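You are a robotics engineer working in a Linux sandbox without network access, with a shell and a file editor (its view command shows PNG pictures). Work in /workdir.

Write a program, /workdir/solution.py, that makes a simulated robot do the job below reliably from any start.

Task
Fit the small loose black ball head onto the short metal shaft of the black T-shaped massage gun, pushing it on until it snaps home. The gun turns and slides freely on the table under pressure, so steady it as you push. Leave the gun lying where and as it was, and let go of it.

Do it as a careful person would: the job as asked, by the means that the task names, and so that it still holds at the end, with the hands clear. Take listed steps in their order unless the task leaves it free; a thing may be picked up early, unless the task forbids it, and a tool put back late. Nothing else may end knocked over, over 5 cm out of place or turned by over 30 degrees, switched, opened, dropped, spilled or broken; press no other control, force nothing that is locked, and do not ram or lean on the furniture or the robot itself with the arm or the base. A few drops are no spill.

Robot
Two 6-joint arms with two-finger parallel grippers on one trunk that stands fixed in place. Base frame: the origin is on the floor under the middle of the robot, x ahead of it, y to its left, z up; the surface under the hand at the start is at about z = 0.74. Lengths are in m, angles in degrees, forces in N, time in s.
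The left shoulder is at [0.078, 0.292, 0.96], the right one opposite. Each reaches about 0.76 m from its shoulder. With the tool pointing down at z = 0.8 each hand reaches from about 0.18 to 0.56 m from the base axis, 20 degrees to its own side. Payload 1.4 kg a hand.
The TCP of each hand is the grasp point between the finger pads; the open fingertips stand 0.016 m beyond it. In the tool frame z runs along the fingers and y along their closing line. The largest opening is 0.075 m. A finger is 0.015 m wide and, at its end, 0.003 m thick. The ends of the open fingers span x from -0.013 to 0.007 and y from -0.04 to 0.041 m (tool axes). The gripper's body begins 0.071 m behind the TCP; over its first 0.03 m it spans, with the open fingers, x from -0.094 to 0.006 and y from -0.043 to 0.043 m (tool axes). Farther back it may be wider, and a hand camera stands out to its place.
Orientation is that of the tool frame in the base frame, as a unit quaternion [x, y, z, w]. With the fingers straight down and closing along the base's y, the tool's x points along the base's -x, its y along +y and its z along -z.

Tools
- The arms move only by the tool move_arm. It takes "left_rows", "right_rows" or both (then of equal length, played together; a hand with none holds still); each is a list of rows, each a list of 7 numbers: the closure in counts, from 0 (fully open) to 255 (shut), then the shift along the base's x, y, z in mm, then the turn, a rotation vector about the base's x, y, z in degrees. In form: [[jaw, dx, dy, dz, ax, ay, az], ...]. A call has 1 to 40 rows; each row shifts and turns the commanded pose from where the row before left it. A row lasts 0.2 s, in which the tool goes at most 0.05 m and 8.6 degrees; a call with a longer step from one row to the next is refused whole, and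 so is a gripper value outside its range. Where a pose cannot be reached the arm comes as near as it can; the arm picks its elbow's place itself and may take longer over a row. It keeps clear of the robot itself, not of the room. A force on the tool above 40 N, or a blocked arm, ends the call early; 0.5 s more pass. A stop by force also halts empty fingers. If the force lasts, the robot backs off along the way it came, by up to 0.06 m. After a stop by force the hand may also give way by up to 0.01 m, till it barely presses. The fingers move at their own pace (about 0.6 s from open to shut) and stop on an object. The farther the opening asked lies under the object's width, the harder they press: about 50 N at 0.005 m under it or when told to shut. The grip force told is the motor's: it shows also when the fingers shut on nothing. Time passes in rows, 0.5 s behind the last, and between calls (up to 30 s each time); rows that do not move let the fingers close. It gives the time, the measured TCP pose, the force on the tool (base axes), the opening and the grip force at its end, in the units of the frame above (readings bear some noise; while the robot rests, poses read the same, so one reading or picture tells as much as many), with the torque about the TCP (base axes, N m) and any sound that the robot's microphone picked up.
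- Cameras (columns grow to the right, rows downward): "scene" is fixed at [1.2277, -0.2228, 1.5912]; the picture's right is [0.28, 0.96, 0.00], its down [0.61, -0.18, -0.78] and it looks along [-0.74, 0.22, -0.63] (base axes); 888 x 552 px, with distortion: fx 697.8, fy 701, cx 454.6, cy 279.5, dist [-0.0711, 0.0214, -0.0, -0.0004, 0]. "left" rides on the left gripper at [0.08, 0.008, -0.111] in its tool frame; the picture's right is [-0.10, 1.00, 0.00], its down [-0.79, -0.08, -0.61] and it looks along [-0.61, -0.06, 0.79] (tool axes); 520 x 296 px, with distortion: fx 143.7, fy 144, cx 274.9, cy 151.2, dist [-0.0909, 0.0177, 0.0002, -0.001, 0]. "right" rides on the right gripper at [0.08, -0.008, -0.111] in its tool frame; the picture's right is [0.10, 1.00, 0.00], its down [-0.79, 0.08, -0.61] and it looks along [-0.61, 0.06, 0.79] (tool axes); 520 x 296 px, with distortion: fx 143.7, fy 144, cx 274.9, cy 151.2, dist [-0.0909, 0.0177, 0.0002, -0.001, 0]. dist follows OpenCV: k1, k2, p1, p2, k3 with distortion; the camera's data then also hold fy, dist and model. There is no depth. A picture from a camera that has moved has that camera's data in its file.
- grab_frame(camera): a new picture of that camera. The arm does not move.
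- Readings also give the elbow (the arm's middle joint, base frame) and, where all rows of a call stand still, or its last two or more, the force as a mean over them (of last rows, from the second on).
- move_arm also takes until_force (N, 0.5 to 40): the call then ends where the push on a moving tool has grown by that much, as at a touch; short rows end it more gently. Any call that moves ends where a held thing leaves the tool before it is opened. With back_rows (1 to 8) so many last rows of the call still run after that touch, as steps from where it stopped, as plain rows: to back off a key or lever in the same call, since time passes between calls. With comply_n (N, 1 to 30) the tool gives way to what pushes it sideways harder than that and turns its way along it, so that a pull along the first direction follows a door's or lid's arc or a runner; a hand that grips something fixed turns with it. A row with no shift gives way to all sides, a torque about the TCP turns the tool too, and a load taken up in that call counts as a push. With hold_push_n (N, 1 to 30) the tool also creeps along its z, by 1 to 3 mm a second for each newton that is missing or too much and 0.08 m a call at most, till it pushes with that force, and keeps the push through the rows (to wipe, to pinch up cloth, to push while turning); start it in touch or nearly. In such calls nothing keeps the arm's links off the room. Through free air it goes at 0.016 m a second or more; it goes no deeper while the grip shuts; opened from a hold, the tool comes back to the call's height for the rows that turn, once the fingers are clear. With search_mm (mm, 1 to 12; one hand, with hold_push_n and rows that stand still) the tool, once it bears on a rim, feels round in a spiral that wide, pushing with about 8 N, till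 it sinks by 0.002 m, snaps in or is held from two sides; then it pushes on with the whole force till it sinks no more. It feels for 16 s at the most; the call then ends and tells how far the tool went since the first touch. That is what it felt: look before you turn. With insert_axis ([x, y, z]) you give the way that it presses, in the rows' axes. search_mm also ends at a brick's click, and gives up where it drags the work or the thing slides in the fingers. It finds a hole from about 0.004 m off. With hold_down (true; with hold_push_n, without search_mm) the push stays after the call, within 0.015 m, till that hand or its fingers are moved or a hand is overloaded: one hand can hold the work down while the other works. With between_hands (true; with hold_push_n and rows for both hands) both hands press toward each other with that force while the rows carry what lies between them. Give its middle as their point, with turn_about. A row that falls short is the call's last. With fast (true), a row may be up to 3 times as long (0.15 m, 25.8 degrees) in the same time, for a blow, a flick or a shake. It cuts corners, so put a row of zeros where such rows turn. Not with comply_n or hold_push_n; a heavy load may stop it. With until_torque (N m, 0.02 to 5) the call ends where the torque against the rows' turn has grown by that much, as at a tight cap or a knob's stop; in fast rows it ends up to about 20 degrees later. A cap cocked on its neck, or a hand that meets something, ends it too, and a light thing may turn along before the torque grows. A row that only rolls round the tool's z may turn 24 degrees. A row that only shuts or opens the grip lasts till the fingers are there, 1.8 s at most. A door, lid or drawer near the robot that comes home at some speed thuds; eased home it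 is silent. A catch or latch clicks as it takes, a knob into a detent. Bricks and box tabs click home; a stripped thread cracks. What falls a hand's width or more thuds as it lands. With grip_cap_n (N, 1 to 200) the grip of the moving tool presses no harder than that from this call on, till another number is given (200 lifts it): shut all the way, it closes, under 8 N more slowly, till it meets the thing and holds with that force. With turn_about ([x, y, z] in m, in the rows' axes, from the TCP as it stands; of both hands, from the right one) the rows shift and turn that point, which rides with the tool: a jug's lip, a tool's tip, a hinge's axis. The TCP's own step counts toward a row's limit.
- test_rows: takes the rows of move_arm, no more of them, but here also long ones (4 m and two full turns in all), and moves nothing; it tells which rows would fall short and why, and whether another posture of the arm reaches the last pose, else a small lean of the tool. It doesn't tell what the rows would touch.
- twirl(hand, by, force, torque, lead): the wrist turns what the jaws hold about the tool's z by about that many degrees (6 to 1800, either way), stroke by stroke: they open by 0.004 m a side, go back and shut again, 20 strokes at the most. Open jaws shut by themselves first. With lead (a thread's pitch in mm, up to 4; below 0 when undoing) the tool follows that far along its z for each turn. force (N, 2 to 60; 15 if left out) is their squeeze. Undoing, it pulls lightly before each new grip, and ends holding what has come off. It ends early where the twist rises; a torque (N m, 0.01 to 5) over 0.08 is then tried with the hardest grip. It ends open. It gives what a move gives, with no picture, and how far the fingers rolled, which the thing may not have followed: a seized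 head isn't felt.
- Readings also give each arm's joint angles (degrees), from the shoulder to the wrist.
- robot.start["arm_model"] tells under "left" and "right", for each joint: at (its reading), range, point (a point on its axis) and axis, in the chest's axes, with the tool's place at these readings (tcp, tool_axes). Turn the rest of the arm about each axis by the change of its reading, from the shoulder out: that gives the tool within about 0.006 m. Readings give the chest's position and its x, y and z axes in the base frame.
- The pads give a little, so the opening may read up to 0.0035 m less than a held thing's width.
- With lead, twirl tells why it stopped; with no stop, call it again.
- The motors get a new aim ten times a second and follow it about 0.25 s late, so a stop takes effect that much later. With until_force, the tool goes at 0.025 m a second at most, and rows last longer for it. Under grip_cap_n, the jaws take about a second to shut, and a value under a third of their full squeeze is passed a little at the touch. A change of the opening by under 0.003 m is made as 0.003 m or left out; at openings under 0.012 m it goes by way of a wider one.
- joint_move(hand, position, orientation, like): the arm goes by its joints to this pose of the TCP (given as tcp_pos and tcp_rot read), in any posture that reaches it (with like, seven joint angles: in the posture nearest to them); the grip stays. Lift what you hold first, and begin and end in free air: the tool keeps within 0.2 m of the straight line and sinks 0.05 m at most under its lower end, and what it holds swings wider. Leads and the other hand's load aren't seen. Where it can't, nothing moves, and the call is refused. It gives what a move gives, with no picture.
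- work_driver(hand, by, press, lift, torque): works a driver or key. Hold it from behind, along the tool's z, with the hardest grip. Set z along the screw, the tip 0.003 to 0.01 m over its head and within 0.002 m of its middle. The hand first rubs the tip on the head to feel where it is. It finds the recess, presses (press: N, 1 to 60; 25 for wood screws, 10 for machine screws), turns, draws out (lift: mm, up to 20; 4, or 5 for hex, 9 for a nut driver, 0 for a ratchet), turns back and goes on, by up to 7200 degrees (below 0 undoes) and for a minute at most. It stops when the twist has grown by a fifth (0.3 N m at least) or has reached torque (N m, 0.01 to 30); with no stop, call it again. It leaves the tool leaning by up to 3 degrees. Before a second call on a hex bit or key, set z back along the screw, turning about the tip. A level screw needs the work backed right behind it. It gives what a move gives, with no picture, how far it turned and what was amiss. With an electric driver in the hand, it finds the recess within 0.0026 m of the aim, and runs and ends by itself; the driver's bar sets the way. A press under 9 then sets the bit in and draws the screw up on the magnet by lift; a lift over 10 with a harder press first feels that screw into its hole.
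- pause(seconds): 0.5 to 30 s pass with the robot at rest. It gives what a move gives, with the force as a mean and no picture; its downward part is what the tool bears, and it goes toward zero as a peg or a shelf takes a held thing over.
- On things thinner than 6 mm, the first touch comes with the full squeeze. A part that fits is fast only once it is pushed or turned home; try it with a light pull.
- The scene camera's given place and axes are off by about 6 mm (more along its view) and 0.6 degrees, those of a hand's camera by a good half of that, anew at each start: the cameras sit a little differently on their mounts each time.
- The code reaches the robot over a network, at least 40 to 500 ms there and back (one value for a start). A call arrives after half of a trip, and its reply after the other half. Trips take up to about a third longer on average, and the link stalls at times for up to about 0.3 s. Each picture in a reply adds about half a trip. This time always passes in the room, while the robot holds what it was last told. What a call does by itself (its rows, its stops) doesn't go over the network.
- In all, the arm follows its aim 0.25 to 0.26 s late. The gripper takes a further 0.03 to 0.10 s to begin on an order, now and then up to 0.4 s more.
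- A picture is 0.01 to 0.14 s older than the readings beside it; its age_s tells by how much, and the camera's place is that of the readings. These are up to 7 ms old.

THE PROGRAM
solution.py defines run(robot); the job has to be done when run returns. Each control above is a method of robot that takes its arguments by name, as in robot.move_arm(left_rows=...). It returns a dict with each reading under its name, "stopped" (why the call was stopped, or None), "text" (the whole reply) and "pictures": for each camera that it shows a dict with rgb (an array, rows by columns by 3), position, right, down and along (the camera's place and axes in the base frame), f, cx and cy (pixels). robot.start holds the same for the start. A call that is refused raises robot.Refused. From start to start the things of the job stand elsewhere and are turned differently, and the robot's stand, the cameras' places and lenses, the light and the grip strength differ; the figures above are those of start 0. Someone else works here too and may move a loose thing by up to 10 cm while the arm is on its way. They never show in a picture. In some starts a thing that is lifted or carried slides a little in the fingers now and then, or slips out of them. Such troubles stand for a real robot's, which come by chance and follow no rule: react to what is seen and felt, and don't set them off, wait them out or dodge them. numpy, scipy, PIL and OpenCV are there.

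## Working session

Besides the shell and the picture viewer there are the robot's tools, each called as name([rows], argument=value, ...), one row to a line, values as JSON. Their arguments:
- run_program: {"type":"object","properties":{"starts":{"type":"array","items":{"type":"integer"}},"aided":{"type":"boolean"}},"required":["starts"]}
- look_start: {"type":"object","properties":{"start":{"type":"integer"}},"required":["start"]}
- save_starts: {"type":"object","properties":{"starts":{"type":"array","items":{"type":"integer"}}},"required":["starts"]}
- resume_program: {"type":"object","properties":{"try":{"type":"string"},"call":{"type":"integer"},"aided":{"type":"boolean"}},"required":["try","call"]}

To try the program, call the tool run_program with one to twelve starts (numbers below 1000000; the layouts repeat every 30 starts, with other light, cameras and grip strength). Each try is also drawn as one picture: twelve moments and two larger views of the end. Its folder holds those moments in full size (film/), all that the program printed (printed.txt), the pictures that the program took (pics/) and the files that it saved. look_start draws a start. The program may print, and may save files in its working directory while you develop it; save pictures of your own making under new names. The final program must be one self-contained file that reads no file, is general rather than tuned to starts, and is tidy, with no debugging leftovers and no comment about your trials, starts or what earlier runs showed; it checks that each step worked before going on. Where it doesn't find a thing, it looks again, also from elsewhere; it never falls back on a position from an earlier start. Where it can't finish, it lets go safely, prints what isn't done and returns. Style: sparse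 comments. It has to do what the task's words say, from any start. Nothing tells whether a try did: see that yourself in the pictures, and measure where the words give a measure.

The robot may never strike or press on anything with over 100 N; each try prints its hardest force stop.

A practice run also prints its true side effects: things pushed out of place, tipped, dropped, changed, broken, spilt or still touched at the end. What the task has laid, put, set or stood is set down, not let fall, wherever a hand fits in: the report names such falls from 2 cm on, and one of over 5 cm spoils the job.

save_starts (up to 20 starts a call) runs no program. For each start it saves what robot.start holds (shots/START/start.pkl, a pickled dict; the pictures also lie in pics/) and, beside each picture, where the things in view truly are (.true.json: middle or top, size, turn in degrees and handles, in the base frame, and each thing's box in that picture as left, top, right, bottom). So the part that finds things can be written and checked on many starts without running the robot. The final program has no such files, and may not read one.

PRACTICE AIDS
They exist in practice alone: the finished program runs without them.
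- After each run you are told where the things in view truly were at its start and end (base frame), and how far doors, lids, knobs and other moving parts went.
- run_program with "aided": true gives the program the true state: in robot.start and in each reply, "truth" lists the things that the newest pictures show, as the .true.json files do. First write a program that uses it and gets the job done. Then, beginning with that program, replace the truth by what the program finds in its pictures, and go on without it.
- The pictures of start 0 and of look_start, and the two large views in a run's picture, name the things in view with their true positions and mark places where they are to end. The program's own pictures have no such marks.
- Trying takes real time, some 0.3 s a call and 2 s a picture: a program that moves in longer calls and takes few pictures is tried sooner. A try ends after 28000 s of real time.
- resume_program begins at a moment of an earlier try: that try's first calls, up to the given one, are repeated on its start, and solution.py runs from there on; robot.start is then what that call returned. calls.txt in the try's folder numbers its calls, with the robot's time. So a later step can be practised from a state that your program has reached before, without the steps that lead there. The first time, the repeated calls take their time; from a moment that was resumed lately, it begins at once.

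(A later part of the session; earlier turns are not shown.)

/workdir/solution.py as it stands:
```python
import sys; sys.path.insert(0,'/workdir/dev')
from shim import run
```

```bash
cd /workdir; cat dev/p2.py
```

```text
# ---------------------------------------------------------------- planning

OPEN, BALL_GAP, LOOSE_GAP = 0.075, 0.035, 0.045
BALL_IN_TOOL = np.array([-0.001, 0, 0.006])
GUN_IN_TOOL = np.array([0, 0, 0.006])
HOVER = 0.06
APPROACH = np.array([0.025, 0, 0.045])
# Grips on the gun: x, y, heading of the hand's camera side in degrees, and how poorly each takes the push.
GUN_GRIPS = np.array([[-0.093, 0, 0, 0.3], [-0.093, 0, 180, 0.3], [-0.06, -0.042, 90, 0], [-0.06, -0.058, 90, 0.3],
                      [-0.06, -0.07, 270, 1.2], [-0.06, -0.088, 270, 2]])
GUN_TIPS = np.array([SEAT, BARREL[0], HANDLE[0], HANDLE[1], (HANDLE[0] + HANDLE[1]) / 2])
SLIDE_COST = 0.8


def tilted(lean, side):
    """Axes of a tool that points down with its camera toward +x, leant that way and tipped sideways (degrees)."""
    return Rotation.from_euler("YX", np.c_[lean, 180 + side], degrees=True).as_matrix()


def shortfall(value, least, enough):
    """0 where a clearance is ample, rising to 1 where it is just bearable, infinite below that."""
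    return np.where(value >= least, (np.maximum(enough - value, 0) / (enough - least)) ** 2, np.inf)


def separation(a, b):
    """Clearance between each posture in a and each in b, both given as (centres, radii)."""
    flat = b[0].reshape(-1, 3)
    return np.array([((cdist(centres, flat) - a[1][:, None]).min(0).reshape(-1, len(b[1])) - b[1]).min(1)
                     for centres in a[0].reshape(-1, len(a[1]), 3)])


def between(first, second, share):
    """The gun's pose part way along a slide."""
    middles = [origin + axes @ GUN_MIDDLE for origin, axes in (first, second)]
    axes = rot(share * rotvec(second[1] @ first[1].T)) @ first[1]
    return middles[0] + share * (middles[1] - middles[0]) - axes @ GUN_MIDDLE, axes


def on(gun, points, axes=np.eye(3)):
    """Points and axes that are given in the gun's frame, in the base frame."""
    return gun[0] + points @ gun[1].T, gun[1] @ axes


class Planner:
    def __init__(self, tracker, clutter):
        self.tracker = tracker
        self.clutter = maximum_filter(clutter, footprint=size(grid(range(-4, 5), range(-4, 5))).reshape(9, 9) < 4.3)

    def room(self, centres, radii, gun=None):
        """Each sphere's clearance from the table, the gun, the robot's beam and the clutter."""
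        gun = gun_distance(centres, gun or self.tracker.frame("gun")) - radii
        table = centres[..., 2] - radii - TABLE
        beam = size(np.maximum(centres[..., ::2] - BEAM_CORNER, 0)) - radii
        cell = [np.clip(np.searchsorted(axis, centres[..., i]), 0, len(axis) - 1) for i, axis in enumerate(CLUTTER_AXES)]
        heights = self.clutter[cell[0], cell[1]]
        return table, gun, beam, np.where(heights > 0, table - heights, 1)

    def rate(self, hand, positions, axes, gap, above, gun=None):
        """Joints at and `above` tool poses, and their costs."""
        joints, raised = inverse(hand, positions, axes), inverse(hand, positions + above, axes)
        cost = shortfall(np.minimum(joint_margin(joints), joint_margin(raised)), 4 * DEG, 22 * DEG)
        centres, radii = arm_spheres(hand, np.nan_to_num(joints), gap)
        table, gun, beam, clutter = self.room(centres, radii, gun)
        cost += shortfall(table[:, FINGER_PARTS:].min(1), 0.008, 0.025) + 0.5 * shortfall(table.min(1), 0.001, 0.005)
        cost += 0.5 * shortfall(gun.min(1), 0.002, 0.008) + shortfall(beam.min(1), 0.015, 0.04)
        cost += np.clip(0.5 - clutter[:, 2:].min(1) / 0.02, 0, 1.5)
        return np.nan_to_num(joints), np.nan_to_num(raised), cost

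    def holds(self, hand, gun):
        """Ways to grip the gun where it lies: tool poses in the gun frame and costs."""
        index, lean, side = grid(range(len(GUN_GRIPS)), range(-30, 46, 5), range(-16, 17, 8)).T
        grips = GUN_GRIPS[index.astype(int)]
        axes = turn(grips[:, 2] * DEG) @ tilted(lean, side)
        positions = grips[:, :3] * [1, 1, 0] - axes @ GUN_IN_TOOL
        cost = self.rate(hand, *on(gun, positions, axes), OPEN - 0.01, HOVER * UP)[2] + grips[:, 3] + (lean / 70) ** 2 + (side / 30) ** 2
        return positions[cost < np.inf], axes[cost < np.inf], cost[cost < np.inf]

    def slides(self, hand, positions, axes, first, second):
        """For each grip, the joints after sliding the gun between two poses, and the cost of the worst moment."""
        poses = [between(first, second, share) for share in np.linspace(0, 1, 6)]
        joints, _, costs = zip(*(self.rate(hand, *on(gun, positions, axes), OPEN - 0.01, 0.01 * UP, gun) for gun in poses))
        crowding = np.array([(self.room(on(gun, GUN_TIPS)[0], 0.02)[3] < 0).sum() for gun in poses])
        smooth = abs(np.diff(joints, axis=0)).max((0, 2)) < 1
        return joints[-1], np.where(smooth, np.max(costs, 0) - costs[0], np.inf) + 1.5 * (crowding.max() - crowding[0])

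    def fits(self, hand, tilts, gun):
        """Ways to bring the ball to the shaft with one of these tilts: their index, joints, axes in the gun frame, spheres, costs."""
        index, heading = grid(range(len(tilts)), range(0, 360, 6)).T
        index = index.astype(int)
        axes = turn(heading * DEG) @ tilts[index]
        skew = np.arctan2(abs(axes[:, 0, 1]), abs(axes[:, 1, 1]))
        usable = (skew < 37 * DEG) & (axes[:, 0, 0] < 0)
        index, axes, skew = index[usable], axes[usable], skew[usable]
        joints, raised, cost = self.rate(hand, *on(gun, SEAT - axes @ BALL_IN_TOOL, axes), BALL_GAP, gun[1] @ APPROACH, gun)
        centres, radii = arm_spheres(hand, np.stack([joints, raised], 1), BALL_GAP)
        spheres = centres.reshape(len(joints), -1, 3), np.r_[radii, radii]
        return index, joints, axes, spheres, cost + (skew / (45 * DEG)) ** 2 + 0.3 * (1 + axes[:, 2, 2]) + 15 * axes[:, 2, 1] ** 2

    def can_fit(self, hand, axes):
        """Whether the ball can be brought to the shaft with these axes, the other arm staying as it is."""
        gun = self.tracker.frame("gun")
        joints, _, cost = self.rate(hand, *on(gun, SEAT - axes[None] @ BALL_IN_TOOL, axes[None]), BALL_GAP, gun[1] @ [0.01, 0, 0], gun)
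        return cost[0] < np.inf and separation(self.spheres(OTHER[hand], self.tracker.joints(OTHER[hand])), self.spheres(hand, joints)) > 0.01

    def picks(self, hand, tilts):
        """Ways to pick the ball up, a row of headings for each tilt: joints, axes and costs."""
        axes = (turn(np.arange(0, 360, 10) * DEG) @ tilts[:, None]).reshape(-1, 3, 3)
        joints, _, cost = self.rate(hand, self.tracker.frame("ball")[0] - axes @ BALL_IN_TOOL, axes, OPEN - 0.01, HOVER * UP)
        return joints.reshape(len(tilts), -1, 6), axes.reshape(len(tilts), -1, 3, 3), cost.reshape(len(tilts), -1)

    def places(self, gun):
        """Poses in which to work on the gun and their costs: first where it lies, then ever farther slid and turned."""
        middle = gun[0] + gun[1] @ GUN_MIDDLE
        places = [(0, gun)]
        for share, angle in grid((0, 0.5, 1), np.arange(-160, 161, 20) * DEG):
            shift, axes = share * np.r_[WORK_SPOT - middle[:2], 0], turn(angle) @ gun[1]
            places.append((SLIDE_COST + 2 * size(shift) + 0.3 * abs(angle), (middle + shift - axes @ GUN_MIDDLE, axes)))
        return sorted(places, key=lambda place: place[0])

    def plan(self, carriers=HANDS, held=None):
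        """The best postures for both hands; `held` gives the tool's axes at the pick if the ball is already in hand."""
        best, lying = {"cost": np.inf}, self.tracker.frame("gun")
        tilts = tilted(*grid(range(-30, 46, 5), (-8, 0, 8)).T) if held is None else held[None]
        holds = {carrier: self.holds(OTHER[carrier], lying) for carrier in carriers}
        picks = {carrier: self.picks(carrier, tilts) for carrier in carriers if held is None}
        for (detour, place), carrier in product(self.places(lying), carriers):
            positions, hold_axes, hold_cost = holds[carrier]
            if detour + hold_cost.min(initial=np.inf) >= best["cost"]:
                continue
            tilt, joints, fit_axes, fit_spheres, fit_cost = self.fits(carrier, tilts, place)
            if held is None:
                pick_joints, pick_axes, pick_cost = picks[carrier]
                pick_cost = 0.7 * pick_cost[tilt] + 0.1 * (pick_joints[tilt, :, 5] - joints[:, 5:]) ** 2
                fit_cost = fit_cost + pick_cost.min(1)
            if detour + hold_cost.min() + fit_cost.min() >= best["cost"]:
                continue
            hold_joints, slide_cost = self.slides(OTHER[carrier], positions, hold_axes, lying, place)
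            hold_cost = hold_cost + slide_cost + detour
            for i in np.argsort(hold_cost):
                hopeful = np.flatnonzero(fit_cost + hold_cost[i] < best["cost"])
                if not len(hopeful):
                    break
                apart = separation(arm_spheres(OTHER[carrier], hold_joints[i], 0.045), (fit_spheres[0][hopeful], fit_spheres[1]))[0]
                cost = hold_cost[i] + fit_cost[hopeful] + 2 * shortfall(apart, 0.015, 0.05)
                j = hopeful[cost.argmin()]
                if cost.min() < best["cost"]:
                    best = {"cost": cost.min(), "carrier": carrier, "hold": (positions[i], hold_axes[i]), "fit": fit_axes[j],
                            "pick": pick_axes[tilt[j], pick_cost[j].argmin()] if held is None else held,
                            "place": place if detour else None}
        if np.isinf(best["cost"]):
            raise Trouble("no posture lets both hands work on the gun")
        return best

    def spheres(self, hand, joints):
        return arm_spheres(hand, joints, self.tracker.gap[hand])

    def way(self, hand, start, goal, other):
        """Cost and corners of the best path between two postures, with the other arm at the joints `other`."""
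        ends = forward(hand, np.array([start, goal]))
        home = unit(ARM_BASE[hand] * [1, 1.3, 0] - ends[0] * [1, 1, 0])
        paths = [np.array([start, goal])]
        for lift, back, forth in grid((0, 0.04, 0.09, 0.15), (0, 0.06, 0.14), (0, 0.06, 0.14))[1:]:
            shifted = inverse(hand, ends[0] + lift * UP + home * [[back], [forth]], ends[1])
            paths += [np.array([start, *shifted, goal]), np.array([start, shifted.mean(0), goal])]
        best = np.inf, None
        for path in paths:
            length = size(np.diff(forward(hand, path)[0], axis=0)).sum()
            if joint_margin(path[1:]).min() < 2 * DEG or not length < best[0]:
                continue
            centres, radii = self.spheres(hand, np.vstack([np.linspace(a, b, 48 // (len(path) - 1)) for a, b in zip(path, path[1:])]))
            table, gun, beam, clutter = (values.min(1) for values in self.room(centres, radii))
            arm = separation(self.spheres(OTHER[hand], other), (centres, radii))[0]
            lack = [np.max(min(enough, *values[[0, -1]]) - values) for values, enough in
                    ((table, 0.04), (gun, 0.025), (beam, 0.03), (arm, 0.045), (clutter, 0.025))]
            cost = length + 20 * sum(lack[:4]) + 5 * lack[4]
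            if cost < best[0] and arm.min() > min(0.012, arm[0] - 0.003) and min(table.min(), gun.min(), beam.min()) > -0.005:
                best = cost, path
        return best

    def passage(self, hand, start, goal, taken, other):
        """Paths that bring a hand to `goal`, the other arm first getting out of its way and clear of the spheres `taken`."""
        swing = 1 if hand == "right" else -1
        position, axes = forward(OTHER[hand], other)
        inward = unit((ARM_BASE[OTHER[hand]] - position) * [1, 1, 0])
        offsets = grid((0, 0.04, 0.1, 0.16), (0, 0.05, 0.1, 0.15), np.arange(0, 1.3, 0.15))
        asides = inverse(OTHER[hand], position + np.outer(offsets[:, 0], UP) + np.outer(offsets[:, 1], inward), axes + np.zeros((len(offsets), 1, 1)))
        asides[:, 0] += swing * offsets[:, 2]
        asides = np.vstack([other, asides[1:][joint_margin(asides[1:]) > 3 * DEG]])
        spheres = self.spheres(OTHER[hand], asides)
        apart = separation(taken, spheres).min(0)
        _, gun, beam, clutter = (values.min(1) for values in self.room(*spheres))
        costs = size(forward(OTHER[hand], asides)[0] - position) + shortfall(apart, 0.012, 0.06)
        costs[1:] += 0.05 + (shortfall(np.minimum(gun, beam), 0.015, 0.04) + np.clip(1 - clutter / 0.03, 0, 2))[1:]
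        best = np.inf, None
        for i in np.argsort(costs)[:12]:
            if costs[i] + size(forward(hand, goal)[0] - forward(hand, start)[0]) < best[0]:
                first, second = self.way(OTHER[hand], other, asides[i], start) if i else (0, None), self.way(hand, start, goal, asides[i])
                if costs[i] + 0.3 * first[0] + second[0] < best[0]:
                    best = costs[i] + 0.3 * first[0] + second[0], [(OTHER[hand], first[1])] * bool(i) + [(hand, second[1])]
        if best[1] is None:
            raise Trouble(f"no clear way for the {hand} arm")
        return best[1]
```

```bash
cd /workdir; cat dev/p3.py; cat dev/shim.py; cat dev/build.sh
```

```text
# ---------------------------------------------------------------- doing

SHUT = 255
# Small corrections spare the shoulder, whose friction is the greatest.
NIMBLE = np.array([1, 0, 1, 1, 1, 0.2])
# Ever firmer pushes on the ball: along the shaft, and down, without which it may sit on the shaft a little high.
PUSHES = ((3, 0), (4, 5), (7, 12), (7, 19), (7, 26))
PULL = (-1, -6)
# Where to aim beside the seat (y and z in mm) and how to tip the ball (about x and y in degrees), one attempt after another.
ATTEMPTS = [(0, 0, 0, 0), (0, 2.5, 0, 0), (2.5, 1, 0, 0), (-2.5, 1, 0, 0), (0, 1, 0, 13), (0, 1, 0, -13), (0, 1, 13, 0), (0, 1, -13, 0)]
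# Places from which a hand can look at the table, y being to its own side.
LOOKOUTS = np.array([[0.3, 0.36, 1.0], [0.42, 0.12, 0.94], [0.34, -0.02, 0.92]])
EVERY_CAMERA = (*HANDS, "scene")


def strides(hand, joints):
    """The shifts (mm) and turns (degrees) from each posture to the next."""
    positions, axes = forward(hand, joints)
    return np.c_[1000 * np.diff(positions, axis=0), rotvec(axes[1:] @ np.swapaxes(axes[:-1], 1, 2)) / DEG]


def straying(first, second):
    """How far any end of the gun differs between two poses."""
    return size(on(first, GUN_TIPS)[0] - on(second, GUN_TIPS)[0]).max()


class Arms:
    """Moves and looks, keeping the tracker up to date."""

    def __init__(self, robot):
        self.robot = robot
        self.tracker = Tracker(robot.start)
        self.aim = {hand: self.tracker.joints(hand) for hand in HANDS}
        self.jaw = {hand: 0 for hand in HANDS}
        self.holder, self.snapped = None, False
        pictures = robot.start["pictures"]
        for hand in HANDS:
            self.tracker.calibrate(hand, pictures[hand])
        for camera in ("scene", *HANDS):
            self.tracker.see(camera, pictures[camera])
        self.planner = Planner(self.tracker, self.tracker.clutter(pictures))

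    @property
    def gun(self):
        return self.tracker.frame("gun")

    def listen(self, reply):
        self.snapped |= "snap" in str(reply.get("heard", ""))
        return reply

    def move(self, paths, step=0.03, still=0):
        """Play paths of joint postures, one for each hand named; False if the robot cut them short."""
        corners = {hand: np.vstack([self.aim[hand], path]) for hand, path in paths.items()}
        if not all(np.isfinite(path).all() for path in corners.values()):
            return False
        rows = {hand: [] for hand in paths}
        for leg in range(len(next(iter(corners.values()))) - 1):
            rough = [strides(hand, np.linspace(*path[leg:leg + 2], 11)) for hand, path in corners.items()]
            count = int(max(10 * max(size(steps[:, :3]).max() / 1000 / step, size(steps[:, 3:]).max() / 7) for steps in rough)) + 1
            for hand, path in corners.items():
                rows[hand] += strides(hand, np.linspace(*path[leg:leg + 2], count + 1)).tolist()
        rows = {hand + "_rows": [[self.jaw[hand], *row] for row in steps + [[0] * 6] * still] for hand, steps in rows.items()}
        for first in range(0, len(next(iter(rows.values()))), 40):
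            reply = self.listen(self.robot.move_arm(**{name: steps[first:first + 40] for name, steps in rows.items()}))
            self.tracker.follow(reply)
            short = [hand for hand in paths if reply["stopped"] or any(key.startswith(hand + " hand out of reach") for key in reply)]
            if short:
                self.aim.update({hand: self.tracker.joints(hand) if hand in short else corners[hand][-1] for hand in paths})
                return False
        self.aim.update({hand: path[-1] for hand, path in corners.items()})
        return True

    def set_jaw(self, hand, gap):
        self.jaw[hand] = int(SHUT * (1 - gap / OPEN))
        self.move({hand: self.aim[hand]})

    def shift(self, hand, offset):
        position, axes = forward(hand, self.aim[hand])
        for share in (1, 0.7, 0.4):
            joints = inverse(hand, position + share * offset, axes)
            if joint_margin(joints) > 0:
                return self.move({hand: joints}, 0.015)

    def play(self, moves):
        for hand, path in moves:
            if path is None or not self.move({hand: path[1:]}, 0.02 if hand == self.tracker.carrier else 0.035, 1):
                raise Trouble(f"the {hand} arm did not get through")

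    def travel(self, hand, position, axes, above):
        """Go to a place `above` a tool pose."""
        goal, target = (inverse(hand, position + offset, axes) for offset in (above, 0))
        other = self.tracker.joints(OTHER[hand])
        if not np.isfinite([goal, target]).all():
            raise Trouble(f"a place is out of the {hand} hand's reach")
        if self.holder:
            self.play([(hand, self.planner.way(hand, self.aim[hand], goal, other)[1])])
        else:
            self.play(self.planner.passage(hand, self.aim[hand], goal, self.planner.spheres(hand, np.array([goal, target])), other))

    def step_aside(self, hand, postures, guns):
        """Move a hand clear of these postures of the other arm and these poses of the gun."""
        centres, radii = self.planner.spheres(OTHER[hand], postures)
        taken = np.concatenate([centres, [on(gun, GUN_TIPS)[0] for gun in guns]], 1), np.r_[radii, [0.04] * len(GUN_TIPS)]
        self.play(self.planner.passage(OTHER[hand], postures[0], postures[0], taken, self.tracker.joints(hand))[:-1])

    def miss(self, hand, point, target, axes):
        """How far a point of the tool is from its target, and by what angle the tool is off."""
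        position, now = self.tracker.frame(hand)
        return target - position - now @ point, size(rotvec(axes @ now.T))

    def within(self, hand, point, target, axes, slack):
        """`slack` holds the tolerated offsets as rows, at right angles to one another."""
        offset, angle = self.miss(hand, point, target, axes)
        return size(slack @ offset / dot(slack, slack)) < 1 and angle < 3.5 * DEG

    def steer(self, hand, point, target, axes, slack, tries=8):
        """Bring a point of the tool to a target, correcting by the readings for sag and friction."""
        for _ in range(tries):
            if self.within(hand, point, target, axes, slack) or (self.snapped and hand == self.tracker.carrier):
                return
            offset, angle = self.miss(hand, point, target, axes)
            joints = self.tracker.joints(hand)
            if size(offset) > 0.01 or angle > 3.5 * DEG:
                step = inverse(hand, *self.tracker.as_read(hand, target - axes @ point, axes)) - joints
            else:
                step = 0.85 * NIMBLE * (np.linalg.pinv(jacobian(hand, joints) * NIMBLE) @ offset)
            if not self.move({hand: self.aim[hand] + step}, 0.012):
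                raise Trouble(f"the {hand} hand could not get where it had to be")

    def look(self, *cameras):
        """The best that any of these cameras can tell of the gun and of the ball."""
        reports = [self.tracker.see(camera, self.listen(self.robot.grab_frame(camera=camera))["pictures"][camera]) for camera in cameras]
        return {thing: max((report[thing] for report in reports), key=("hidden", "missing", "seen").index) for thing in LOOSE}

    def locate(self, thing):
        """Find a loose thing, if need be all over the table and from other places."""
        if self.look("scene")[thing] == "seen" or self.look(*HANDS)[thing] == "seen":
            return
        self.tracker.known.discard(thing)
        for lookout, hand in product(LOOKOUTS, [hand for hand in HANDS if hand != self.holder]):
            with suppress(Trouble):
                self.travel(hand, lookout * [1, np.sign(ARM_BASE[hand][1]), 1], turn(np.pi) @ tilted(0, 0)[0], 0)
            if self.look("scene", hand)[thing] == "seen":
                return
        raise Trouble(f"the {thing} is nowhere to be seen")


class Job(Arms):
    def __init__(self, robot):
        super().__init__(robot)
        self.plan = None
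        self.ball_rest = self.held_axes = None  # where the ball lay, and the tool's axes as it took it
        self.gun_rest = None

    def places(self):
        """Where the things that lie loose are."""
        tips = on(self.gun, GUN_TIPS)[0]
        return np.vstack([tips, self.tracker.frame("ball")[0]]) if not self.tracker.carrier else tips

    def close_in(self, hand, thing, point, grasp, slack):
        """Lower an open hand around a loose thing, looking on the way; False if something was moved meanwhile."""
        places = self.places()
        target, axes = grasp()
        self.travel(hand, target - axes @ point, axes, HOVER * UP)
        for height, wide in ((HOVER, 8), (0.03, 4), (0, 1)):
            for again in range(8):
                if again or height < HOVER:
                    self.steer(hand, point, target + height * UP, axes, wide * slack[:, None] * axes.T)
                report = self.look(hand)
                if report["gun"] == "missing":
                    self.look("scene")
                lost = report[thing] == "missing" or (report[thing] == "hidden" and height == HOVER)
                if lost or size(self.places() - places).max() > 0.02:
                    self.shift(hand, (HOVER - height) * UP)
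                    return False
                target, axes = grasp()
                if self.within(hand, point, target + height * UP, axes, 1.3 * wide * slack[:, None] * axes.T):
                    break
        return True

    def fetch_ball(self):
        for again in range(6):
            if again:
                self.locate("ball")
            self.plan = self.planner.plan()
            hand = self.plan["carrier"]
            if self.close_in(hand, "ball", BALL_IN_TOOL, lambda: (self.tracker.frame("ball")[0], self.plan["pick"]),
                             np.array([0.002, 0.0006, 0.002])):
                self.ball_rest, self.held_axes = self.tracker.frame("ball")[0], self.tracker.frame(hand)[1]
                self.set_jaw(hand, 0)
                self.tracker.take_ball(hand)
                self.check_ball()
                self.shift(hand, HOVER * UP)
                self.check_ball()
                self.look(hand)
                return
        raise Trouble("the ball could not be picked up")

    def has_ball(self):
        return 0.02 < self.tracker.gap[self.tracker.carrier] < 0.033

    def check_ball(self):
        if not self.has_ball():
            raise Trouble("the ball is not in the fingers")

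    def hold_gun(self):
        for _ in range(6):
            self.locate("gun")
            self.plan = self.planner.plan([self.tracker.carrier], self.held_axes)
            if self.grip_gun():
                if self.plan["place"]:
                    self.slide_gun(self.plan["place"], 0.012)
                return
        raise Trouble("the gun could not be gripped")

    def grip_gun(self):
        hand, (position, axes) = OTHER[self.plan["carrier"]], self.plan["hold"]
        if not self.close_in(hand, "gun", GUN_IN_TOOL, lambda: on(self.gun, position + axes @ GUN_IN_TOOL, axes),
                             np.array([0.0025, 0.0015, 0.0025])):
            return False
        self.gun_rest = self.gun_rest or self.gun
        self.set_jaw(hand, 0)
        self.holder = hand
        self.tracker.gripped.add("gun")
        self.tracker.loosen(GUN, [0.0015, 0.0015, 0.0005, 0.005, 0.01, 0.03])
        self.check_gun()
        self.look(hand)
        return True

    def has_gun(self):
        return 0.03 < self.tracker.gap[self.holder] < 0.047

    def check_gun(self):
        if not self.has_gun():
            raise Trouble("the gun is not in the fingers")

    def slide_gun(self, place, slack):
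        """Slide the gripped gun over the table to a pose."""
        hand = self.holder
        for _ in range(6):
            gun, (position, axes) = self.gun, self.tracker.frame(hand)
            if straying(gun, place) < slack:
                return
            grip = (position - gun[0]) @ gun[1], gun[1].T @ axes
            poses = [between(gun, place, share) for share in np.linspace(0, 1, 2 + int(straying(gun, place) / 0.02))]
            path = np.array([inverse(hand, *self.tracker.as_read(hand, *on(pose, *grip))) for pose in poses])
            if joint_margin(path).min() < 0:
                raise Trouble("the gun could not be slid that far")
            self.step_aside(OTHER[hand], path, poses)
            arrived = self.move({hand: path[1:] + self.aim[hand] - path[0]}, 0.012, 1)
            self.tracker.carry_gun(hand, (position, axes))
            if not self.tracker.carrier:
                self.tracker.free_ball(on(self.gun, SEAT)[0], [0.004] * 3)
            self.check_gun()
            self.look(hand, "scene")
            if not arrived:
                raise Trouble("the gun could not be slid")

    def bring_ball(self, offset, axes, slack, cameras):
        """Steer the ball to an offset from its seat until the cameras agree that it is there."""
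        hand = self.tracker.carrier
        for _ in range(4):
            limits = np.array(slack)[:, None] * self.gun[1].T
            self.steer(hand, self.tracker.state[BALL], *on(self.gun, SEAT + offset, axes), limits, 5)
            self.check_ball()
            if not self.snapped:
                self.look(*cameras)
            if self.snapped or self.within(hand, self.tracker.state[BALL], *on(self.gun, SEAT + offset, axes), 1.4 * limits):
                return

    def press(self, rest, along, down):
        """From the postures `rest`, press the ball toward the gun and down while the holder bears against it."""
        shaft = self.gun[1][:, 0]
        loads = {self.tracker.carrier: -along * shaft - down * UP,
                 self.holder: 0.5 * along * shaft - (0.5 * abs(along) + 0.4 * max(down, -2 * down)) * UP}
        self.move({hand: rest[hand] + jacobian(hand, self.tracker.joints(hand)).T @ load / STIFFNESS for hand, load in loads.items()}, 0.008, 2)
        for hand in HANDS:
            self.tracker.loosen(POSE_ERROR[hand], [0.0007] * 3 + [0.005] * 3)
        self.tracker.loosen(GUN, [0.001, 0.001, 0.0005, 0.005, 0.01, 0.01])
        self.check_ball()

    def on_shaft(self):
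        self.look(*HANDS)
        return size(self.tracker.ball_on_gun() - SEAT) < 0.0045

    def push_home(self):
        """Push ever harder till the ball snaps; if nothing is heard, a light pull tells whether it is fast."""
        rest = dict(self.aim)
        for along, down in PUSHES:
            self.press(rest, along, down)
            if self.snapped or (down and not self.on_shaft()):
                break
        if not self.snapped:
            self.press(rest, *PULL)
            self.snapped |= self.on_shaft()
        if self.snapped:
            self.press(rest, 0, 0)
        else:
            self.move({self.holder: rest[self.holder]}, 0.008)

    def fit_ball(self):
        hand = self.tracker.carrier
        target, axes = on(self.gun, SEAT, self.plan["fit"])
        self.travel(hand, target - axes @ BALL_IN_TOOL, axes, self.gun[1] @ APPROACH)
        self.check_ball()
        self.look(*EVERY_CAMERA)
        self.bring_ball([0.02, 0, 0.022], self.plan["fit"], [0.005] * 3, [hand])
        for y, z, *tip in ATTEMPTS:
            aside, axes = np.array([0, y, z]) / 1000, rot(np.r_[tip, 0] * DEG) @ self.plan["fit"]
            if any(tip) and not self.planner.can_fit(hand, axes):
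                continue
            self.bring_ball(aside + [0.01, 0, 0.002], axes, [0.003, 0.002, 0.0025], EVERY_CAMERA)
            self.bring_ball(aside + [0.001, 0, 0], axes, [0.0018, 0.001, 0.0018], HANDS)
            if not self.snapped:
                self.push_home()
            if self.snapped:
                return
            self.check_gun()
        raise Trouble("the ball did not snap home")

    def release_ball(self):
        hand = self.tracker.carrier
        self.set_jaw(hand, LOOSE_GAP)
        self.tracker.free_ball(self.tracker.frame("ball")[0], [0.003] * 3)
        away, closing = self.gun[1] @ APPROACH, self.tracker.frame(hand)[1][:, 1]
        self.shift(hand, away - (away @ closing) * closing)
        self.look(*HANDS)

    def release_gun(self):
        hand, self.holder = self.holder, None
        self.set_jaw(hand, OPEN - 0.01)
        self.tracker.gripped.discard("gun")
        self.tracker.loosen(GUN, [0.002, 0.002, 0.001, 0.01, 0.01, 0.02])
        self.step_aside(OTHER[hand], np.array([inverse(hand, self.tracker.read[hand][0] + 0.04 * UP, self.tracker.read[hand][1])]), [self.gun])
        self.shift(hand, HOVER * UP)

    def clear_hands(self):
        for hand in HANDS:
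            with suppress(Trouble):
                self.step_aside(hand, self.tracker.joints(OTHER[hand])[None], [self.gun])

    def leave_gun(self):
        """Put the gun back as it lay, should it have left that pose, and let go of it."""
        for again in range(3):
            if self.holder or self.grip_gun():
                try:
                    self.slide_gun(self.gun_rest, 0.005)
                finally:
                    self.release_gun()
            self.clear_hands()
            self.locate("gun")
            if straying(self.gun, self.gun_rest) < 0.015:
                return
        raise Trouble("the gun does not lie as it did")

    def work(self):
        """Do whatever is still left to do."""
        if not self.snapped:
            if not self.tracker.carrier:
                if self.holder:
                    self.leave_gun()
                for thing in set(LOOSE) - self.tracker.known:
                    self.locate(thing)
                self.fetch_ball()
            if not self.holder:
                self.hold_gun()
            self.fit_ball()
        if self.tracker.carrier:
            self.release_ball()
        self.leave_gun()
        if self.look(*EVERY_CAMERA)["ball"] == "seen" and size(self.tracker.ball_on_gun() - SEAT) > 0.01:
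            self.snapped = False
            raise Trouble("the ball came off again")

    def back_off(self):
        """After trouble: note what has left the fingers and lift the hands that hold nothing down."""
        carrier = self.tracker.carrier
        if carrier and not self.has_ball():
            self.tracker.free_ball(self.tracker.frame("ball")[0], LOOSE["ball"][1])
            self.tracker.known.discard("ball")
        if self.holder and not self.has_gun():
            self.release_gun()
        for hand in HANDS:
            if hand != self.holder and not (self.snapped and hand == self.tracker.carrier):
                if hand != self.tracker.carrier:
                    self.set_jaw(hand, OPEN)
                self.shift(hand, max(TABLE + 0.08 - self.tracker.read[hand][0][2], 0) * UP)

    def put_ball_back(self):
        hand = self.tracker.carrier
        point = self.tracker.state[BALL].copy()
        self.travel(hand, self.ball_rest - self.held_axes @ point, self.held_axes, HOVER * UP)
        self.steer(hand, point, self.ball_rest, self.held_axes, 0.002 * np.eye(3))
        self.release_ball()

    def give_up(self):
        if self.tracker.carrier and self.snapped:
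            self.release_ball()
        if self.holder:
            with suppress(Trouble):
                self.leave_gun()
        if self.tracker.carrier:
            self.put_ball_back()
        self.clear_hands()


def run(robot):
    job, troubles = Job(robot), (Trouble, robot.Refused)
    for _ in range(4):
        try:
            return job.work()
        except troubles as trouble:
            reason = trouble
            with suppress(*troubles):
                job.back_off()
    with suppress(*troubles):
        job.give_up()
    print(f"Not done: {'the gun is not back in place' if job.snapped else 'the ball head is not fitted'} ({reason}).")
import sys,pickle,time,traceback,os,copy,numpy as np
import sol
from sol import *
np.set_printoptions(precision=1,suppress=True,linewidth=250,sign=' ')
LOG=open('log.txt','w',buffering=1); EV=[]; GUNS=[]; S={'n':0,'clock':0,'truth':{},'depth':0}
def log(*a): print(*a,file=LOG)
def desc(R):
    hd=(np.degrees(np.arctan2(-R[0,1],R[1,1]))+180)%360
    return f'{hd:.0f}/{np.degrees(np.arcsin(-R[2,0])):.0f}/{np.degrees(np.arcsin(R[2,1])):.0f}'
def truth_of(T):
    g,b=T.get('massage gun'),T.get('ball head')
    if not g or not b: return None
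    G=turn(g['yaw']*DEG); t=np.array(g['centre'])+G@[.046,.047,.001]
    return t,G,np.array(b['centre']),b['tilt'],g['tilt']
def line(k,T):
    t=truth_of(T); o=f'est{k.ball_on_gun()*1000}'
    if t:
        f=k.frame('gun'); o+=f' true{(t[2]-t[0])@t[1]*1000} tilt{t[3]}/{t[4]} dg{(f[0]-t[0])*1000}{np.degrees(rotvec(f[1]@t[1].T))[2]:.1f} db{(k.frame("ball")[0]-t[2])*1000}'
    return o
class Proxy:
    Refused=Exception
    def __init__(s,r): s.r=r; s.start=r.start; s.Refused=r.Refused; s.note(r.start)
    def note(s,r):
        for t in r.get('truth') or []: S['truth'][t['name']]=t
        S['clock']=r.get('clock',S['clock'])
    def __getattr__(s,n):
        def f(**k):
            r=getattr(s.r,n)(**k); S['n']+=1; s.note(r)
            if n=='grab_frame' and r.get('heard'): log('      grab !!',r['heard'])
            t=S['truth'].get('massage gun')
            if t and n!='grab_frame': GUNS.append((S['n'],*t['centre'][:2],t['yaw'],t['foot_top_z'][1]))
            if n!='grab_frame':
                ex={a:v for a,v in r.items() if not a.startswith(('left_tcp','right_tcp','chest')) and not a.endswith(('_force','mean force','_torque','_gap','joint angles','_elbow',"tool's z of")) and a not in('text','clock','truth','pictures') and 'stops so far' not in a and v}
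                hs=[h for h in HANDS if h+'_rows' in k or k.get('hand')==h]; t=truth_of(S['truth'])
                log(f"  {S['n']:3d} {S['clock']:5.1f} {n[:4]}",*[f"{h[0]}{len(k.get(h+'_rows',[]))} p{np.array(r[h+'_tcp_pos'])*1000} F{np.array(r.get(h+'_mean force',r[h+'_wrist_force']))} g{r[h+'_finger_gap']*1000:.1f}" for h in hs],f'true{(t[2]-t[0])@t[1]*1000} t{t[3]}' if t else '',('!!',ex) if ex else '')
            return r
        return f
def record(name):
    f=getattr(Tracker,name)
    def g(s,*a):
        top=S['depth']==0; S['depth']+=1
        try: r=f(s,*a)
        finally: S['depth']-=1
        if top:
            if name=='follow': a=({k:v for k,v in a[0].items() if k not in('pictures','text')},)
            EV.append((name,a,dict(S['truth']),S['n'],set(s.gripped)))
            if name=='see':
                l=S.pop('last',(0,{})); log(f"L {S['n']:3d} {a[0][:5]:5s} {r['gun'][0]}{r['ball'][0]} c{l[0]:.0f}",' '.join(f'{t[0]}{v[0]*100:.0f}/{v[1]*100:.0f}' for t,v in l[1].items()),line(s,S['truth']))
        return r
    setattr(Tracker,name,g)
for n in('follow','see','calibrate','take_ball','free_ball','loosen','reset','carry_gun'): record(n)
_fit=Tracker.fit
def fit(s,*a):
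    r=_fit(s,*a); S['last']=r[2:]; return r
Tracker.fit=fit
def announce(name):
    f=getattr(Job,name)
    def g(s,*a,**k):
        log('#',name,*[np.round(np.array(x)*1000,1) if isinstance(x,(list,np.ndarray)) and np.ndim(x)==1 and not isinstance(x[0],str) else x for x in a if not callable(x) and not isinstance(x,(dict,tuple)) and not (isinstance(x,list) and isinstance(x[0],tuple)) and np.ndim(x)<2])
        try: return f(s,*a,**k)
        except Trouble as e: log('## trouble in',name,e); raise
    setattr(Job,name,g)
for n in 'fetch_ball hold_gun fit_ball release_ball release_gun leave_gun bring_ball press locate close_in put_ball_back back_off slide_gun give_up step_aside clear_hands'.split():
    if hasattr(Job,n): announce(n)
_plan=Planner.plan
def plan(s,*a,**k):
    t0=time.time(); p=_plan(s,*a,**k); log(f"# plan {p['cost']:.2f} carrier {p['carrier']} hold {p['hold'][0][:2]*1000} {desc(p['hold'][1])} fit {desc(p['fit'])} pick {desc(p['pick'])} {'slide'+str(np.r_[(p['place'][0]+p['place'][1]@GUN_MIDDLE-s.tracker.state[:3])[:2]*1000,rotvec(p['place'][1]@s.tracker.frame('gun')[1].T)[2]/DEG].round().astype(int)) if p['place'] else ''} {time.time()-t0:.1f}s"); return p
Planner.plan=plan
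def run(robot):
    try: sol.run(Proxy(robot))
    except Exception: traceback.print_exc(file=LOG); print(traceback.format_exc()[-400:])
    finally:
        b=S['truth'].get('ball head'); log('GUNS',GUNS); b and log('BALLZ',b['foot_top_z'])
        log('END',S['n'],S['clock'],truth_of(S['truth']) and ((lambda t:((t[2]-t[0])@t[1]*1000,t[3]))(truth_of(S['truth']))))
        pickle.dump((robot.start,EV),open('events.pkl','wb'))
cd /workdir; cat dev/p1.py dev/p2.py dev/p3.py > dev/sol.py
if [ "$1" = final ]; then cp dev/sol.py solution.py; else printf "import sys; sys.path.insert(0,'/workdir/dev')\nfrom shim import run\n" > solution.py; fi
```

```bash
cd /workdir; sed -n 290,312p dev/p1.py; cat runs/034_start8/log.txt | cut -c1-260 | head -70; cat dev/sum.py
```

```text
def on_table(thing, state):
    """A loose thing's part of the state, with the thing lying on the table."""
    return [*state[:2], TABLE + 0.0203, 0.02, 0, state[5]] if thing == "gun" else [*state[BALL][:2], TABLE + BALL_RADIUS]


class Tracker:
    """Kalman filter over the gun, the ball and the errors of arms and cameras, fed by outline edges.

    The gun is its middle with roll, pitch and yaw; the ball is in the carrier's tool frame while it is carried.
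    """

    def __init__(self, start):
        self.state = np.r_[WORK_SPOT, np.zeros(4), WORK_SPOT, np.zeros(28)]
        self.cov = np.diag(np.r_[LOOSE["gun"][1], LOOSE["ball"][1], [0.008] * 3, [0.6 * DEG] * 3,
                                 HAND_SPREAD, HAND_SPREAD, [0.003] * 6, [0.3] * 3] ** 2)
        self.known, self.gripped, self.carrier = set(), set(), None
        self.read, self.gap, self.mount = {}, {}, {}
        self.follow(start)
        for hand in HANDS:
            view, (position, axes) = View(start["pictures"][hand]), self.read[hand]
            self.mount[hand] = (view.position - position) @ axes, axes.T @ view.axes
L   0 scene ss c2 g98/100 b100/100 est[ 155.  -137.5   -3.2] true[ 154.1 -136.7   -6. ] tilt0/1 dg[ 8.6  7.   0.1]-0.6 db[ 6.6  8.4 -0. ]
L   0 left  ss c8 g75/82 b100/100 l100/100 est[ 155.2 -137.6   -3.2] true[ 154.1 -136.7   -6. ] tilt0/1 dg[ 3.7 -0.2  0.1]-0.5 db[ 1.7  0.6 -0. ]
L   0 right ss c13 g28/28 b100/100 r100/100 est[ 155.3 -137.8   -3.3] true[ 154.1 -136.7   -6. ] tilt0/1 dg[ 1.9  1.6  0.2]-0.7 db[-0.6  3.1 -0. ]
# fetch_ball
# plan 3.02 carrier right hold [-60.8 -73.8] 265/40/-6 fit 180/-30/0 pick 110/-30/0 slide[-157  -57   40] 0.8s
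# close_in right ball [-1.  0.  6.] [ 2.   0.6  2. ]
    1   7.4 move r12 p[419.8 -58.9 822.2] F[ 0.3  0.1  1.4] g74.9 true[ 154.1 -136.7   -6. ] t0 
L   2 right ss c15 g55/94 b100/100 r100/100 est[ 154.  -136.8   -2.2] true[ 154.1 -136.7   -6. ] tilt0/1 dg[-1.2  2.7 -0.1]-0.8 db[-2.5  5.4  0. ]
    3   9.1 move r2 p[414.9 -54.8 813.9] F[ 7.5  0.5 -2.5] g74.9 true[ 154.1 -136.7   -6. ] t0 
L   4 right ss c19 g62/100 b100/100 r96/100 est[ 153.9 -136.2   -1.4] true[ 154.1 -136.7   -6. ] tilt0/1 dg[-1.1  2.6 -0.3]-0.9 db[-2.   5.4  0.1]
    5  10.7 move r2 p[417.9 -52.  800.4] F[-3.8 -0.1  2.5] g74.9 true[ 154.1 -136.7   -6. ] t0 
    6  11.6 move r1 p[417.8 -52.  794.2] F[ 1.9  0.9  1.7] g74.9 true[ 154.1 -136.7   -6. ] t0 
    7  12.6 move r1 p[415.6 -52.3 791.4] F[ 1.  -0.1  2.1] g74.9 true[ 154.1 -136.7   -6. ] t0 
L   8 right ss c8 g52/95 b100/100 r95/100 est[ 154.1 -136.1   -0.4] true[ 154.1 -136.7   -6. ] tilt0/1 dg[-0.5  2.2 -0.5]-0.9 db[-1.4  4.9  0.2]
    9  14.3 move r3 p[412.8 -54.1 768.2] F[-5.9 -1.7  4.8] g74.9 true[ 154.1 -136.7   -6. ] t0 
   10  15.3 move r1 p[412.7 -53.2 767.7] F[ 0.3 -3.1  7.1] g74.9 true[ 154.1 -136.7   -6. ] t0 
   11  16.2 move r1 p[412.8 -53.  767.5] F[ 3.3 -2.4  7.6] g74.9 true[ 154.1 -136.7   -6. ] t0 
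   12  17.2 move r1 p[412.6 -52.4 767.2] F[ 4.8 -2.9  7.6] g74.9 true[ 154.1 -136.7   -6. ] t0 
   13  18.1 move r1 p[412.5 -52.  766.8] F[-2.6 -5.3 11.6] g74.9 true[ 154.1 -136.7   -6. ] t0 
   14  19.1 move r1 p[412.5 -51.4 766.7] F[ 1.4 -4.6 14.2] g74.9 true[ 154.1 -136.7   -6. ] t0 
   15  20.0 move r1 p[413.2 -53.4 766. ] F[-5.  -6.1 16.1] g74.9 true[ 154.1 -136.7   -6. ] t0 
   16  20.9 move r1 p[413.2 -53.4 766. ] F[-8.1 -8.1 18.6] g74.9 true[ 154.1 -136.7   -6. ] t0 
L  17 right hs c6 b100/100 r98/100 est[ 154.1 -136.1   -0.2] true[ 154.1 -136.7   -6. ] tilt0/1 dg[ 0.2  1.8 -0.5]-0.9 db[-0.7  4.4  0.2]
   18  22.3 move r1 p[413.5 -53.5 765.7] F[-5.8 -6.7 19.3] g74.9 true[ 154.1 -136.7   -6. ] t0 
   19  23.3 move r1 p[413.7 -53.8 765.6] F[-9.8 -8.5 19.4] g74.9 true[ 154.1 -136.7   -6. ] t0 
   20  24.2 move r1 p[414.  -53.7 765. ] F[-9.5 -7.4 19.9] g74.9 true[ 154.1 -136.7   -6. ] t0 
   21  25.2 move r1 p[414.3 -53.7 764.8] F[-7.5 -7.6 19.6] g74.9 true[ 154.1 -136.7   -6. ] t0 
   22  26.2 move r1 p[414.5 -53.9 764.7] F[-9.6 -8.5 20.6] g74.9 true[ 154.1 -136.7   -6. ] t0 
   23  27.2 move r1 p[414.6 -53.5 765. ] F[-10.3  -7.9  19.6] g74.9 true[ 154.1 -136.7   -6. ] t0 
   24  28.1 move r1 p[415.  -53.7 764.7] F[-8.4 -8.2 24.1] g74.9 true[ 154.1 -136.7   -6. ] t0 
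   25  29.3 move r1 p[415.5 -53.8 764.7] F[-5.4 -6.4 21.7] g74.9 true[ 154.1 -136.7   -6. ] t0 
L  26 right hs c18 b100/100 r100/100 est[ 154.1 -136.    -0.3] true[ 154.1 -136.7   -6. ] tilt0/1 dg[ 0.7  1.4 -0.4]-0.9 db[-0.1  4.   0.2]
   27  30.9 move r1 p[417.  -57.3 763.7] F[-18.   -7.5  26.1] g74.9 true[ 154.1 -136.7   -6. ] t0 
   28  31.8 move r1 p[417.4 -57.4 763.4] F[-12.1  -5.7  23.9] g74.9 true[ 154.1 -136.7   -6. ] t0 
   29  32.9 move r1 p[417.8 -57.2 763.3] F[-9.3 -6.1 23.6] g75.2 true[ 154.1 -136.7   -6. ] t0 
   30  33.8 move r1 p[417.9 -57.2 763.3] F[-11.7  -8.1  25.8] g75.2 true[ 154.1 -136.7   -6. ] t0 
   31  34.7 move r1 p[418.1 -57.2 763.2] F[-12.7  -6.8  25.2] g75.2 true[ 154.1 -136.7   -6. ] t0 
   32  35.7 move r1 p[418.2 -57.2 763.2] F[-14.8  -7.2  25.1] g75.2 true[ 154.1 -136.7   -6. ] t0 
   33  36.6 move r1 p[418.1 -57.  763.4] F[-19.8  -9.5  25.1] g75.2 true[ 154.1 -136.7   -6. ] t0 
   34  37.6 move r1 p[418.3 -56.9 763.3] F[-18.4  -9.4  26.8] g75.2 true[ 154.1 -136.7   -6. ] t0 
L  35 right hs c15 b100/100 r100/100 est[ 154.2 -136.1   -0.4] true[ 154.1 -136.7   -6. ] tilt0/1 dg[ 1.2  0.9 -0.4]-0.9 db[ 0.4  3.3  0.2]
   36  39.1 move r1 p[418.4 -57.2 763. ] F[-21.6  -8.   24.4] g75.2 true[ 154.1 -136.7   -6. ] t0 
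   37  40.0 move r1 p[403.7 -54.5 770.9] F[-0.5 -0.3  0.4] g74.9 true[ 168.8 -154.9   -6. ] t25 ('!!', {'stopped': 'stopped in row 1 (right hand): the arm was blocked (hand on something outside); the commanded pose is now the measured one', 'stopped in row 1 (
## trouble in close_in the right hand could not get where it had to be
## trouble in fetch_ball the right hand could not get where it had to be
# back_off
   38  40.9 move l1 p[ 353.2  173.2  938.3] F[-0.3 -0.   0.1] g74.9 true[ 171.4 -156.2   -7. ] t41 
   39  41.9 move l1 p[ 353.2  173.2  938.3] F[-0.2 -0.2  0.1] g74.9 true[ 171.4 -156.2   -7. ] t41 
   40  42.9 move r1 p[415.  -54.3 767.9] F[ 0.6  0.6  1.7] g74.9 true[ 171.4 -156.2   -7. ] t41 
   41  44.4 move r4 p[413.7 -57.4 810.1] F[ 0.5  1.  -2. ] g74.9 true[ 171.4 -156.2   -7. ] t41 
# fetch_ball
# plan 3.02 carrier right hold [-60.8 -73.8] 265/40/-6 fit 180/-30/0 pick 110/-30/0 slide[-157  -57   40] 0.7s
# close_in right ball [-1.  0.  6.] [ 2.   0.6  2. ]
   42  46.2 move r2 p[437.1 -60.1 820. ] F[-4.  -0.4  2. ] g74.9 true[ 171.4 -156.2   -7. ] t41 
L  43 right ss c11 g61/100 b79/79 r79/93 est[ 171.5 -160.3    1.1] true[ 171.4 -156.2   -7. ] tilt41/1 dg[ 0.4  0.9 -0.5]-1.0 db[-5.4  5.7  1. ]
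   44  47.7 move r1 p[437.1 -60.1 819.9] F[-4.3 -0.8  1.2] g74.9 true[ 171.4 -156.2   -7. ] t41 
# locate ball
L  45 scene ss c29 g96/100 b90/90 est[ 172.1 -156.2    0.6] true[ 171.4 -156.2   -7. ] tilt41/1 dg[-0.2  1.2 -0.3]-0.9 db[-2.1  3.8  0.7]
# plan 3.03 carrier right hold [-60.8 -73.8] 265/40/-6 fit 180/-30/0 pick 110/-30/0 slide[-155  -57   40] 0.6s
# close_in right ball [-1.  0.  6.] [ 2.   0.6  2. ]
   46  49.9 move r2 p[408.  -69.7 808.8] F[ 4.4  0.9 -1.8] g74.9 true[ 171.4 -156.2   -7. ] t41 
L  47 right ss c8 g44/83 b100/100 r93/100 est[ 172.2 -156.2    1.2] true[ 171.4 -156.2   -7. ] tilt41/1 dg[ 0.5  1.3 -0.4]-0.9 db[-1.3  3.6  0.8]
   48  51.5 move r2 p[396.3 -70.  822.6] F[ 5.9  1.2 -1.9] g74.9 true[ 171.4 -156.2   -7. ] t41 
L  49 right ss c18 g62/100 b100/100 r96/100 est[ 172.3 -156.     1.6] true[ 171.4 -156.2   -7. ] tilt41/1 dg[ 0.2  1.4 -0.4]-1.0 db[-1.8  4.1  0.8]
   50  53.2 move r3 p[398.3 -62.4 802.3] F[ 0.2  0.1  1.9] g74.9 true[ 171.4 -156.2   -7. ] t41 
   51  54.2 move r1 p[392.4 -60.9 794.5] F[ 3.2 -0.2  0.5] g74.9 true[ 171.4 -156.2   -7. ] t41 
L  52 right ss c4 g48/88 b100/100 r95/100 est[ 172.5 -155.9    2.1] true[ 171.4 -156.2   -7. ] tilt41/1 dg[ 0.5  1.1 -0.5]-1.1 db[-1.6  3.8  0.8]
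   53  56.0 move r3 p[389.  -63.8 767.4] F[-4.7 -0.3  3.9] g74.9 true[ 171.4 -156.2   -7. ] t41 
   54  57.1 move r1 p[389.6 -63.8 767.2] F[-0.4 -2.   2.6] g74.9 true[ 171.4 -156.2   -7. ] t41 
   55  58.0 move r1 p[389.4 -63.3 766.8] F[-3.9 -0.5  6. ] g74.9 true[ 171.4 -156.2   -7. ] t41 
import sys,glob,re,numpy as np,os
def vec(s,key):
    m=re.search(key+r'\[([^\]]*)\]',s); return np.array(m.group(1).split(),float) if m else None
np.set_printoptions(precision=1,suppress=True)
for pat in sys.argv[1:]:
  for d in sorted(glob.glob(f'/workdir/runs/{pat}*'),key=lambda d:(d.split('_')[0],int(d.split('start')[-1]))):
    if not os.path.exists(d+'/log.txt'): continue
    L=open(d+'/log.txt').read().split('\n'); plans=[l for l in L if l.startswith('# plan')]
    o=os.path.basename(d)[9:]+' '+(re.sub(r' pick \S+| \S+s$','',re.sub(r'\s+',' ',plans[-1][7:])).replace('carrier ','').replace('hold ','') if plans else '')+f' np{len(plans)}'
    i=[k for k,l in enumerate(L) if re.match(r'# bring_ball \[ *1\. ',l)]
    if i:
        l=[l for l in L[:i[0]] if l.startswith('L')][-1]
        if vec(l,'true') is not None: o+=f" err{vec(l,'est')-vec(l,'true')} "+re.search(r'tilt\S*',l).group(0)
    sn=[k for k,l in enumerate(L) if 'snap' in l and '!!' in l]
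    o+=f" tries{len(i)} "+('SNAP@'+[l for l in L[:sn[0]] if l.startswith('#')][-1][2:].replace('bring_ball','b')[:11] if sn else 'NOSNAP')
    G=[np.array(eval(l[5:])) for l in L if l.startswith('GUNS')]
    if G and len(G[0]):
        G=G[0]; k=[k for k,l in enumerate(L) if l.startswith('# close_in') and ' gun' in l]
        grip=[int(l.split()[0]) for l in L[k[0]:] if re.match(r' +\d+ ',l) and 29<float(re.findall(r' g([\d.]+)',l)[0])<48 and not re.search(r'[lr]\d\d+ p',l)] if k else []
        j=np.flatnonzero(G[:,0]<grip[0]) if grip else [0]; ref=G[j[max(len(j)-4,0)]]
        dd=lambda a,b:f'{np.hypot(*(a-b)[1:3])*1000:.0f}mm/{((a-b)[3]+180)%360-180:.0f}'
        o+=f" dist {dd(ref,G[0])} gun {dd(G[-1],ref)} top{G[:,4].max()*1000-782:.0f}"
    e=[l for l in L if l.startswith('END')]; z=[l[6:] for l in L if l.startswith('BALLZ')]
    o+=' '+(e[0].replace('array','')[4:] if e else 'NOEND')+(' HOME' if z and eval(z[0])[0]<=.746 and sn else '')
    print(re.sub(r' +',' ',o).replace('[ ','['))
    for l in L:
        if l.startswith('## ') and 'trouble in' in l and l.split()[3] in('fetch_ball','hold_gun','fit_ball','leave_gun','release_ball','give_up','back_off','locate') or ('!!' in l and 'snap' not in l) or 'Error' in l: print('     ',l[:14],l[l.find('!!'):][:230] if '!!' in l else l[14:200])
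```

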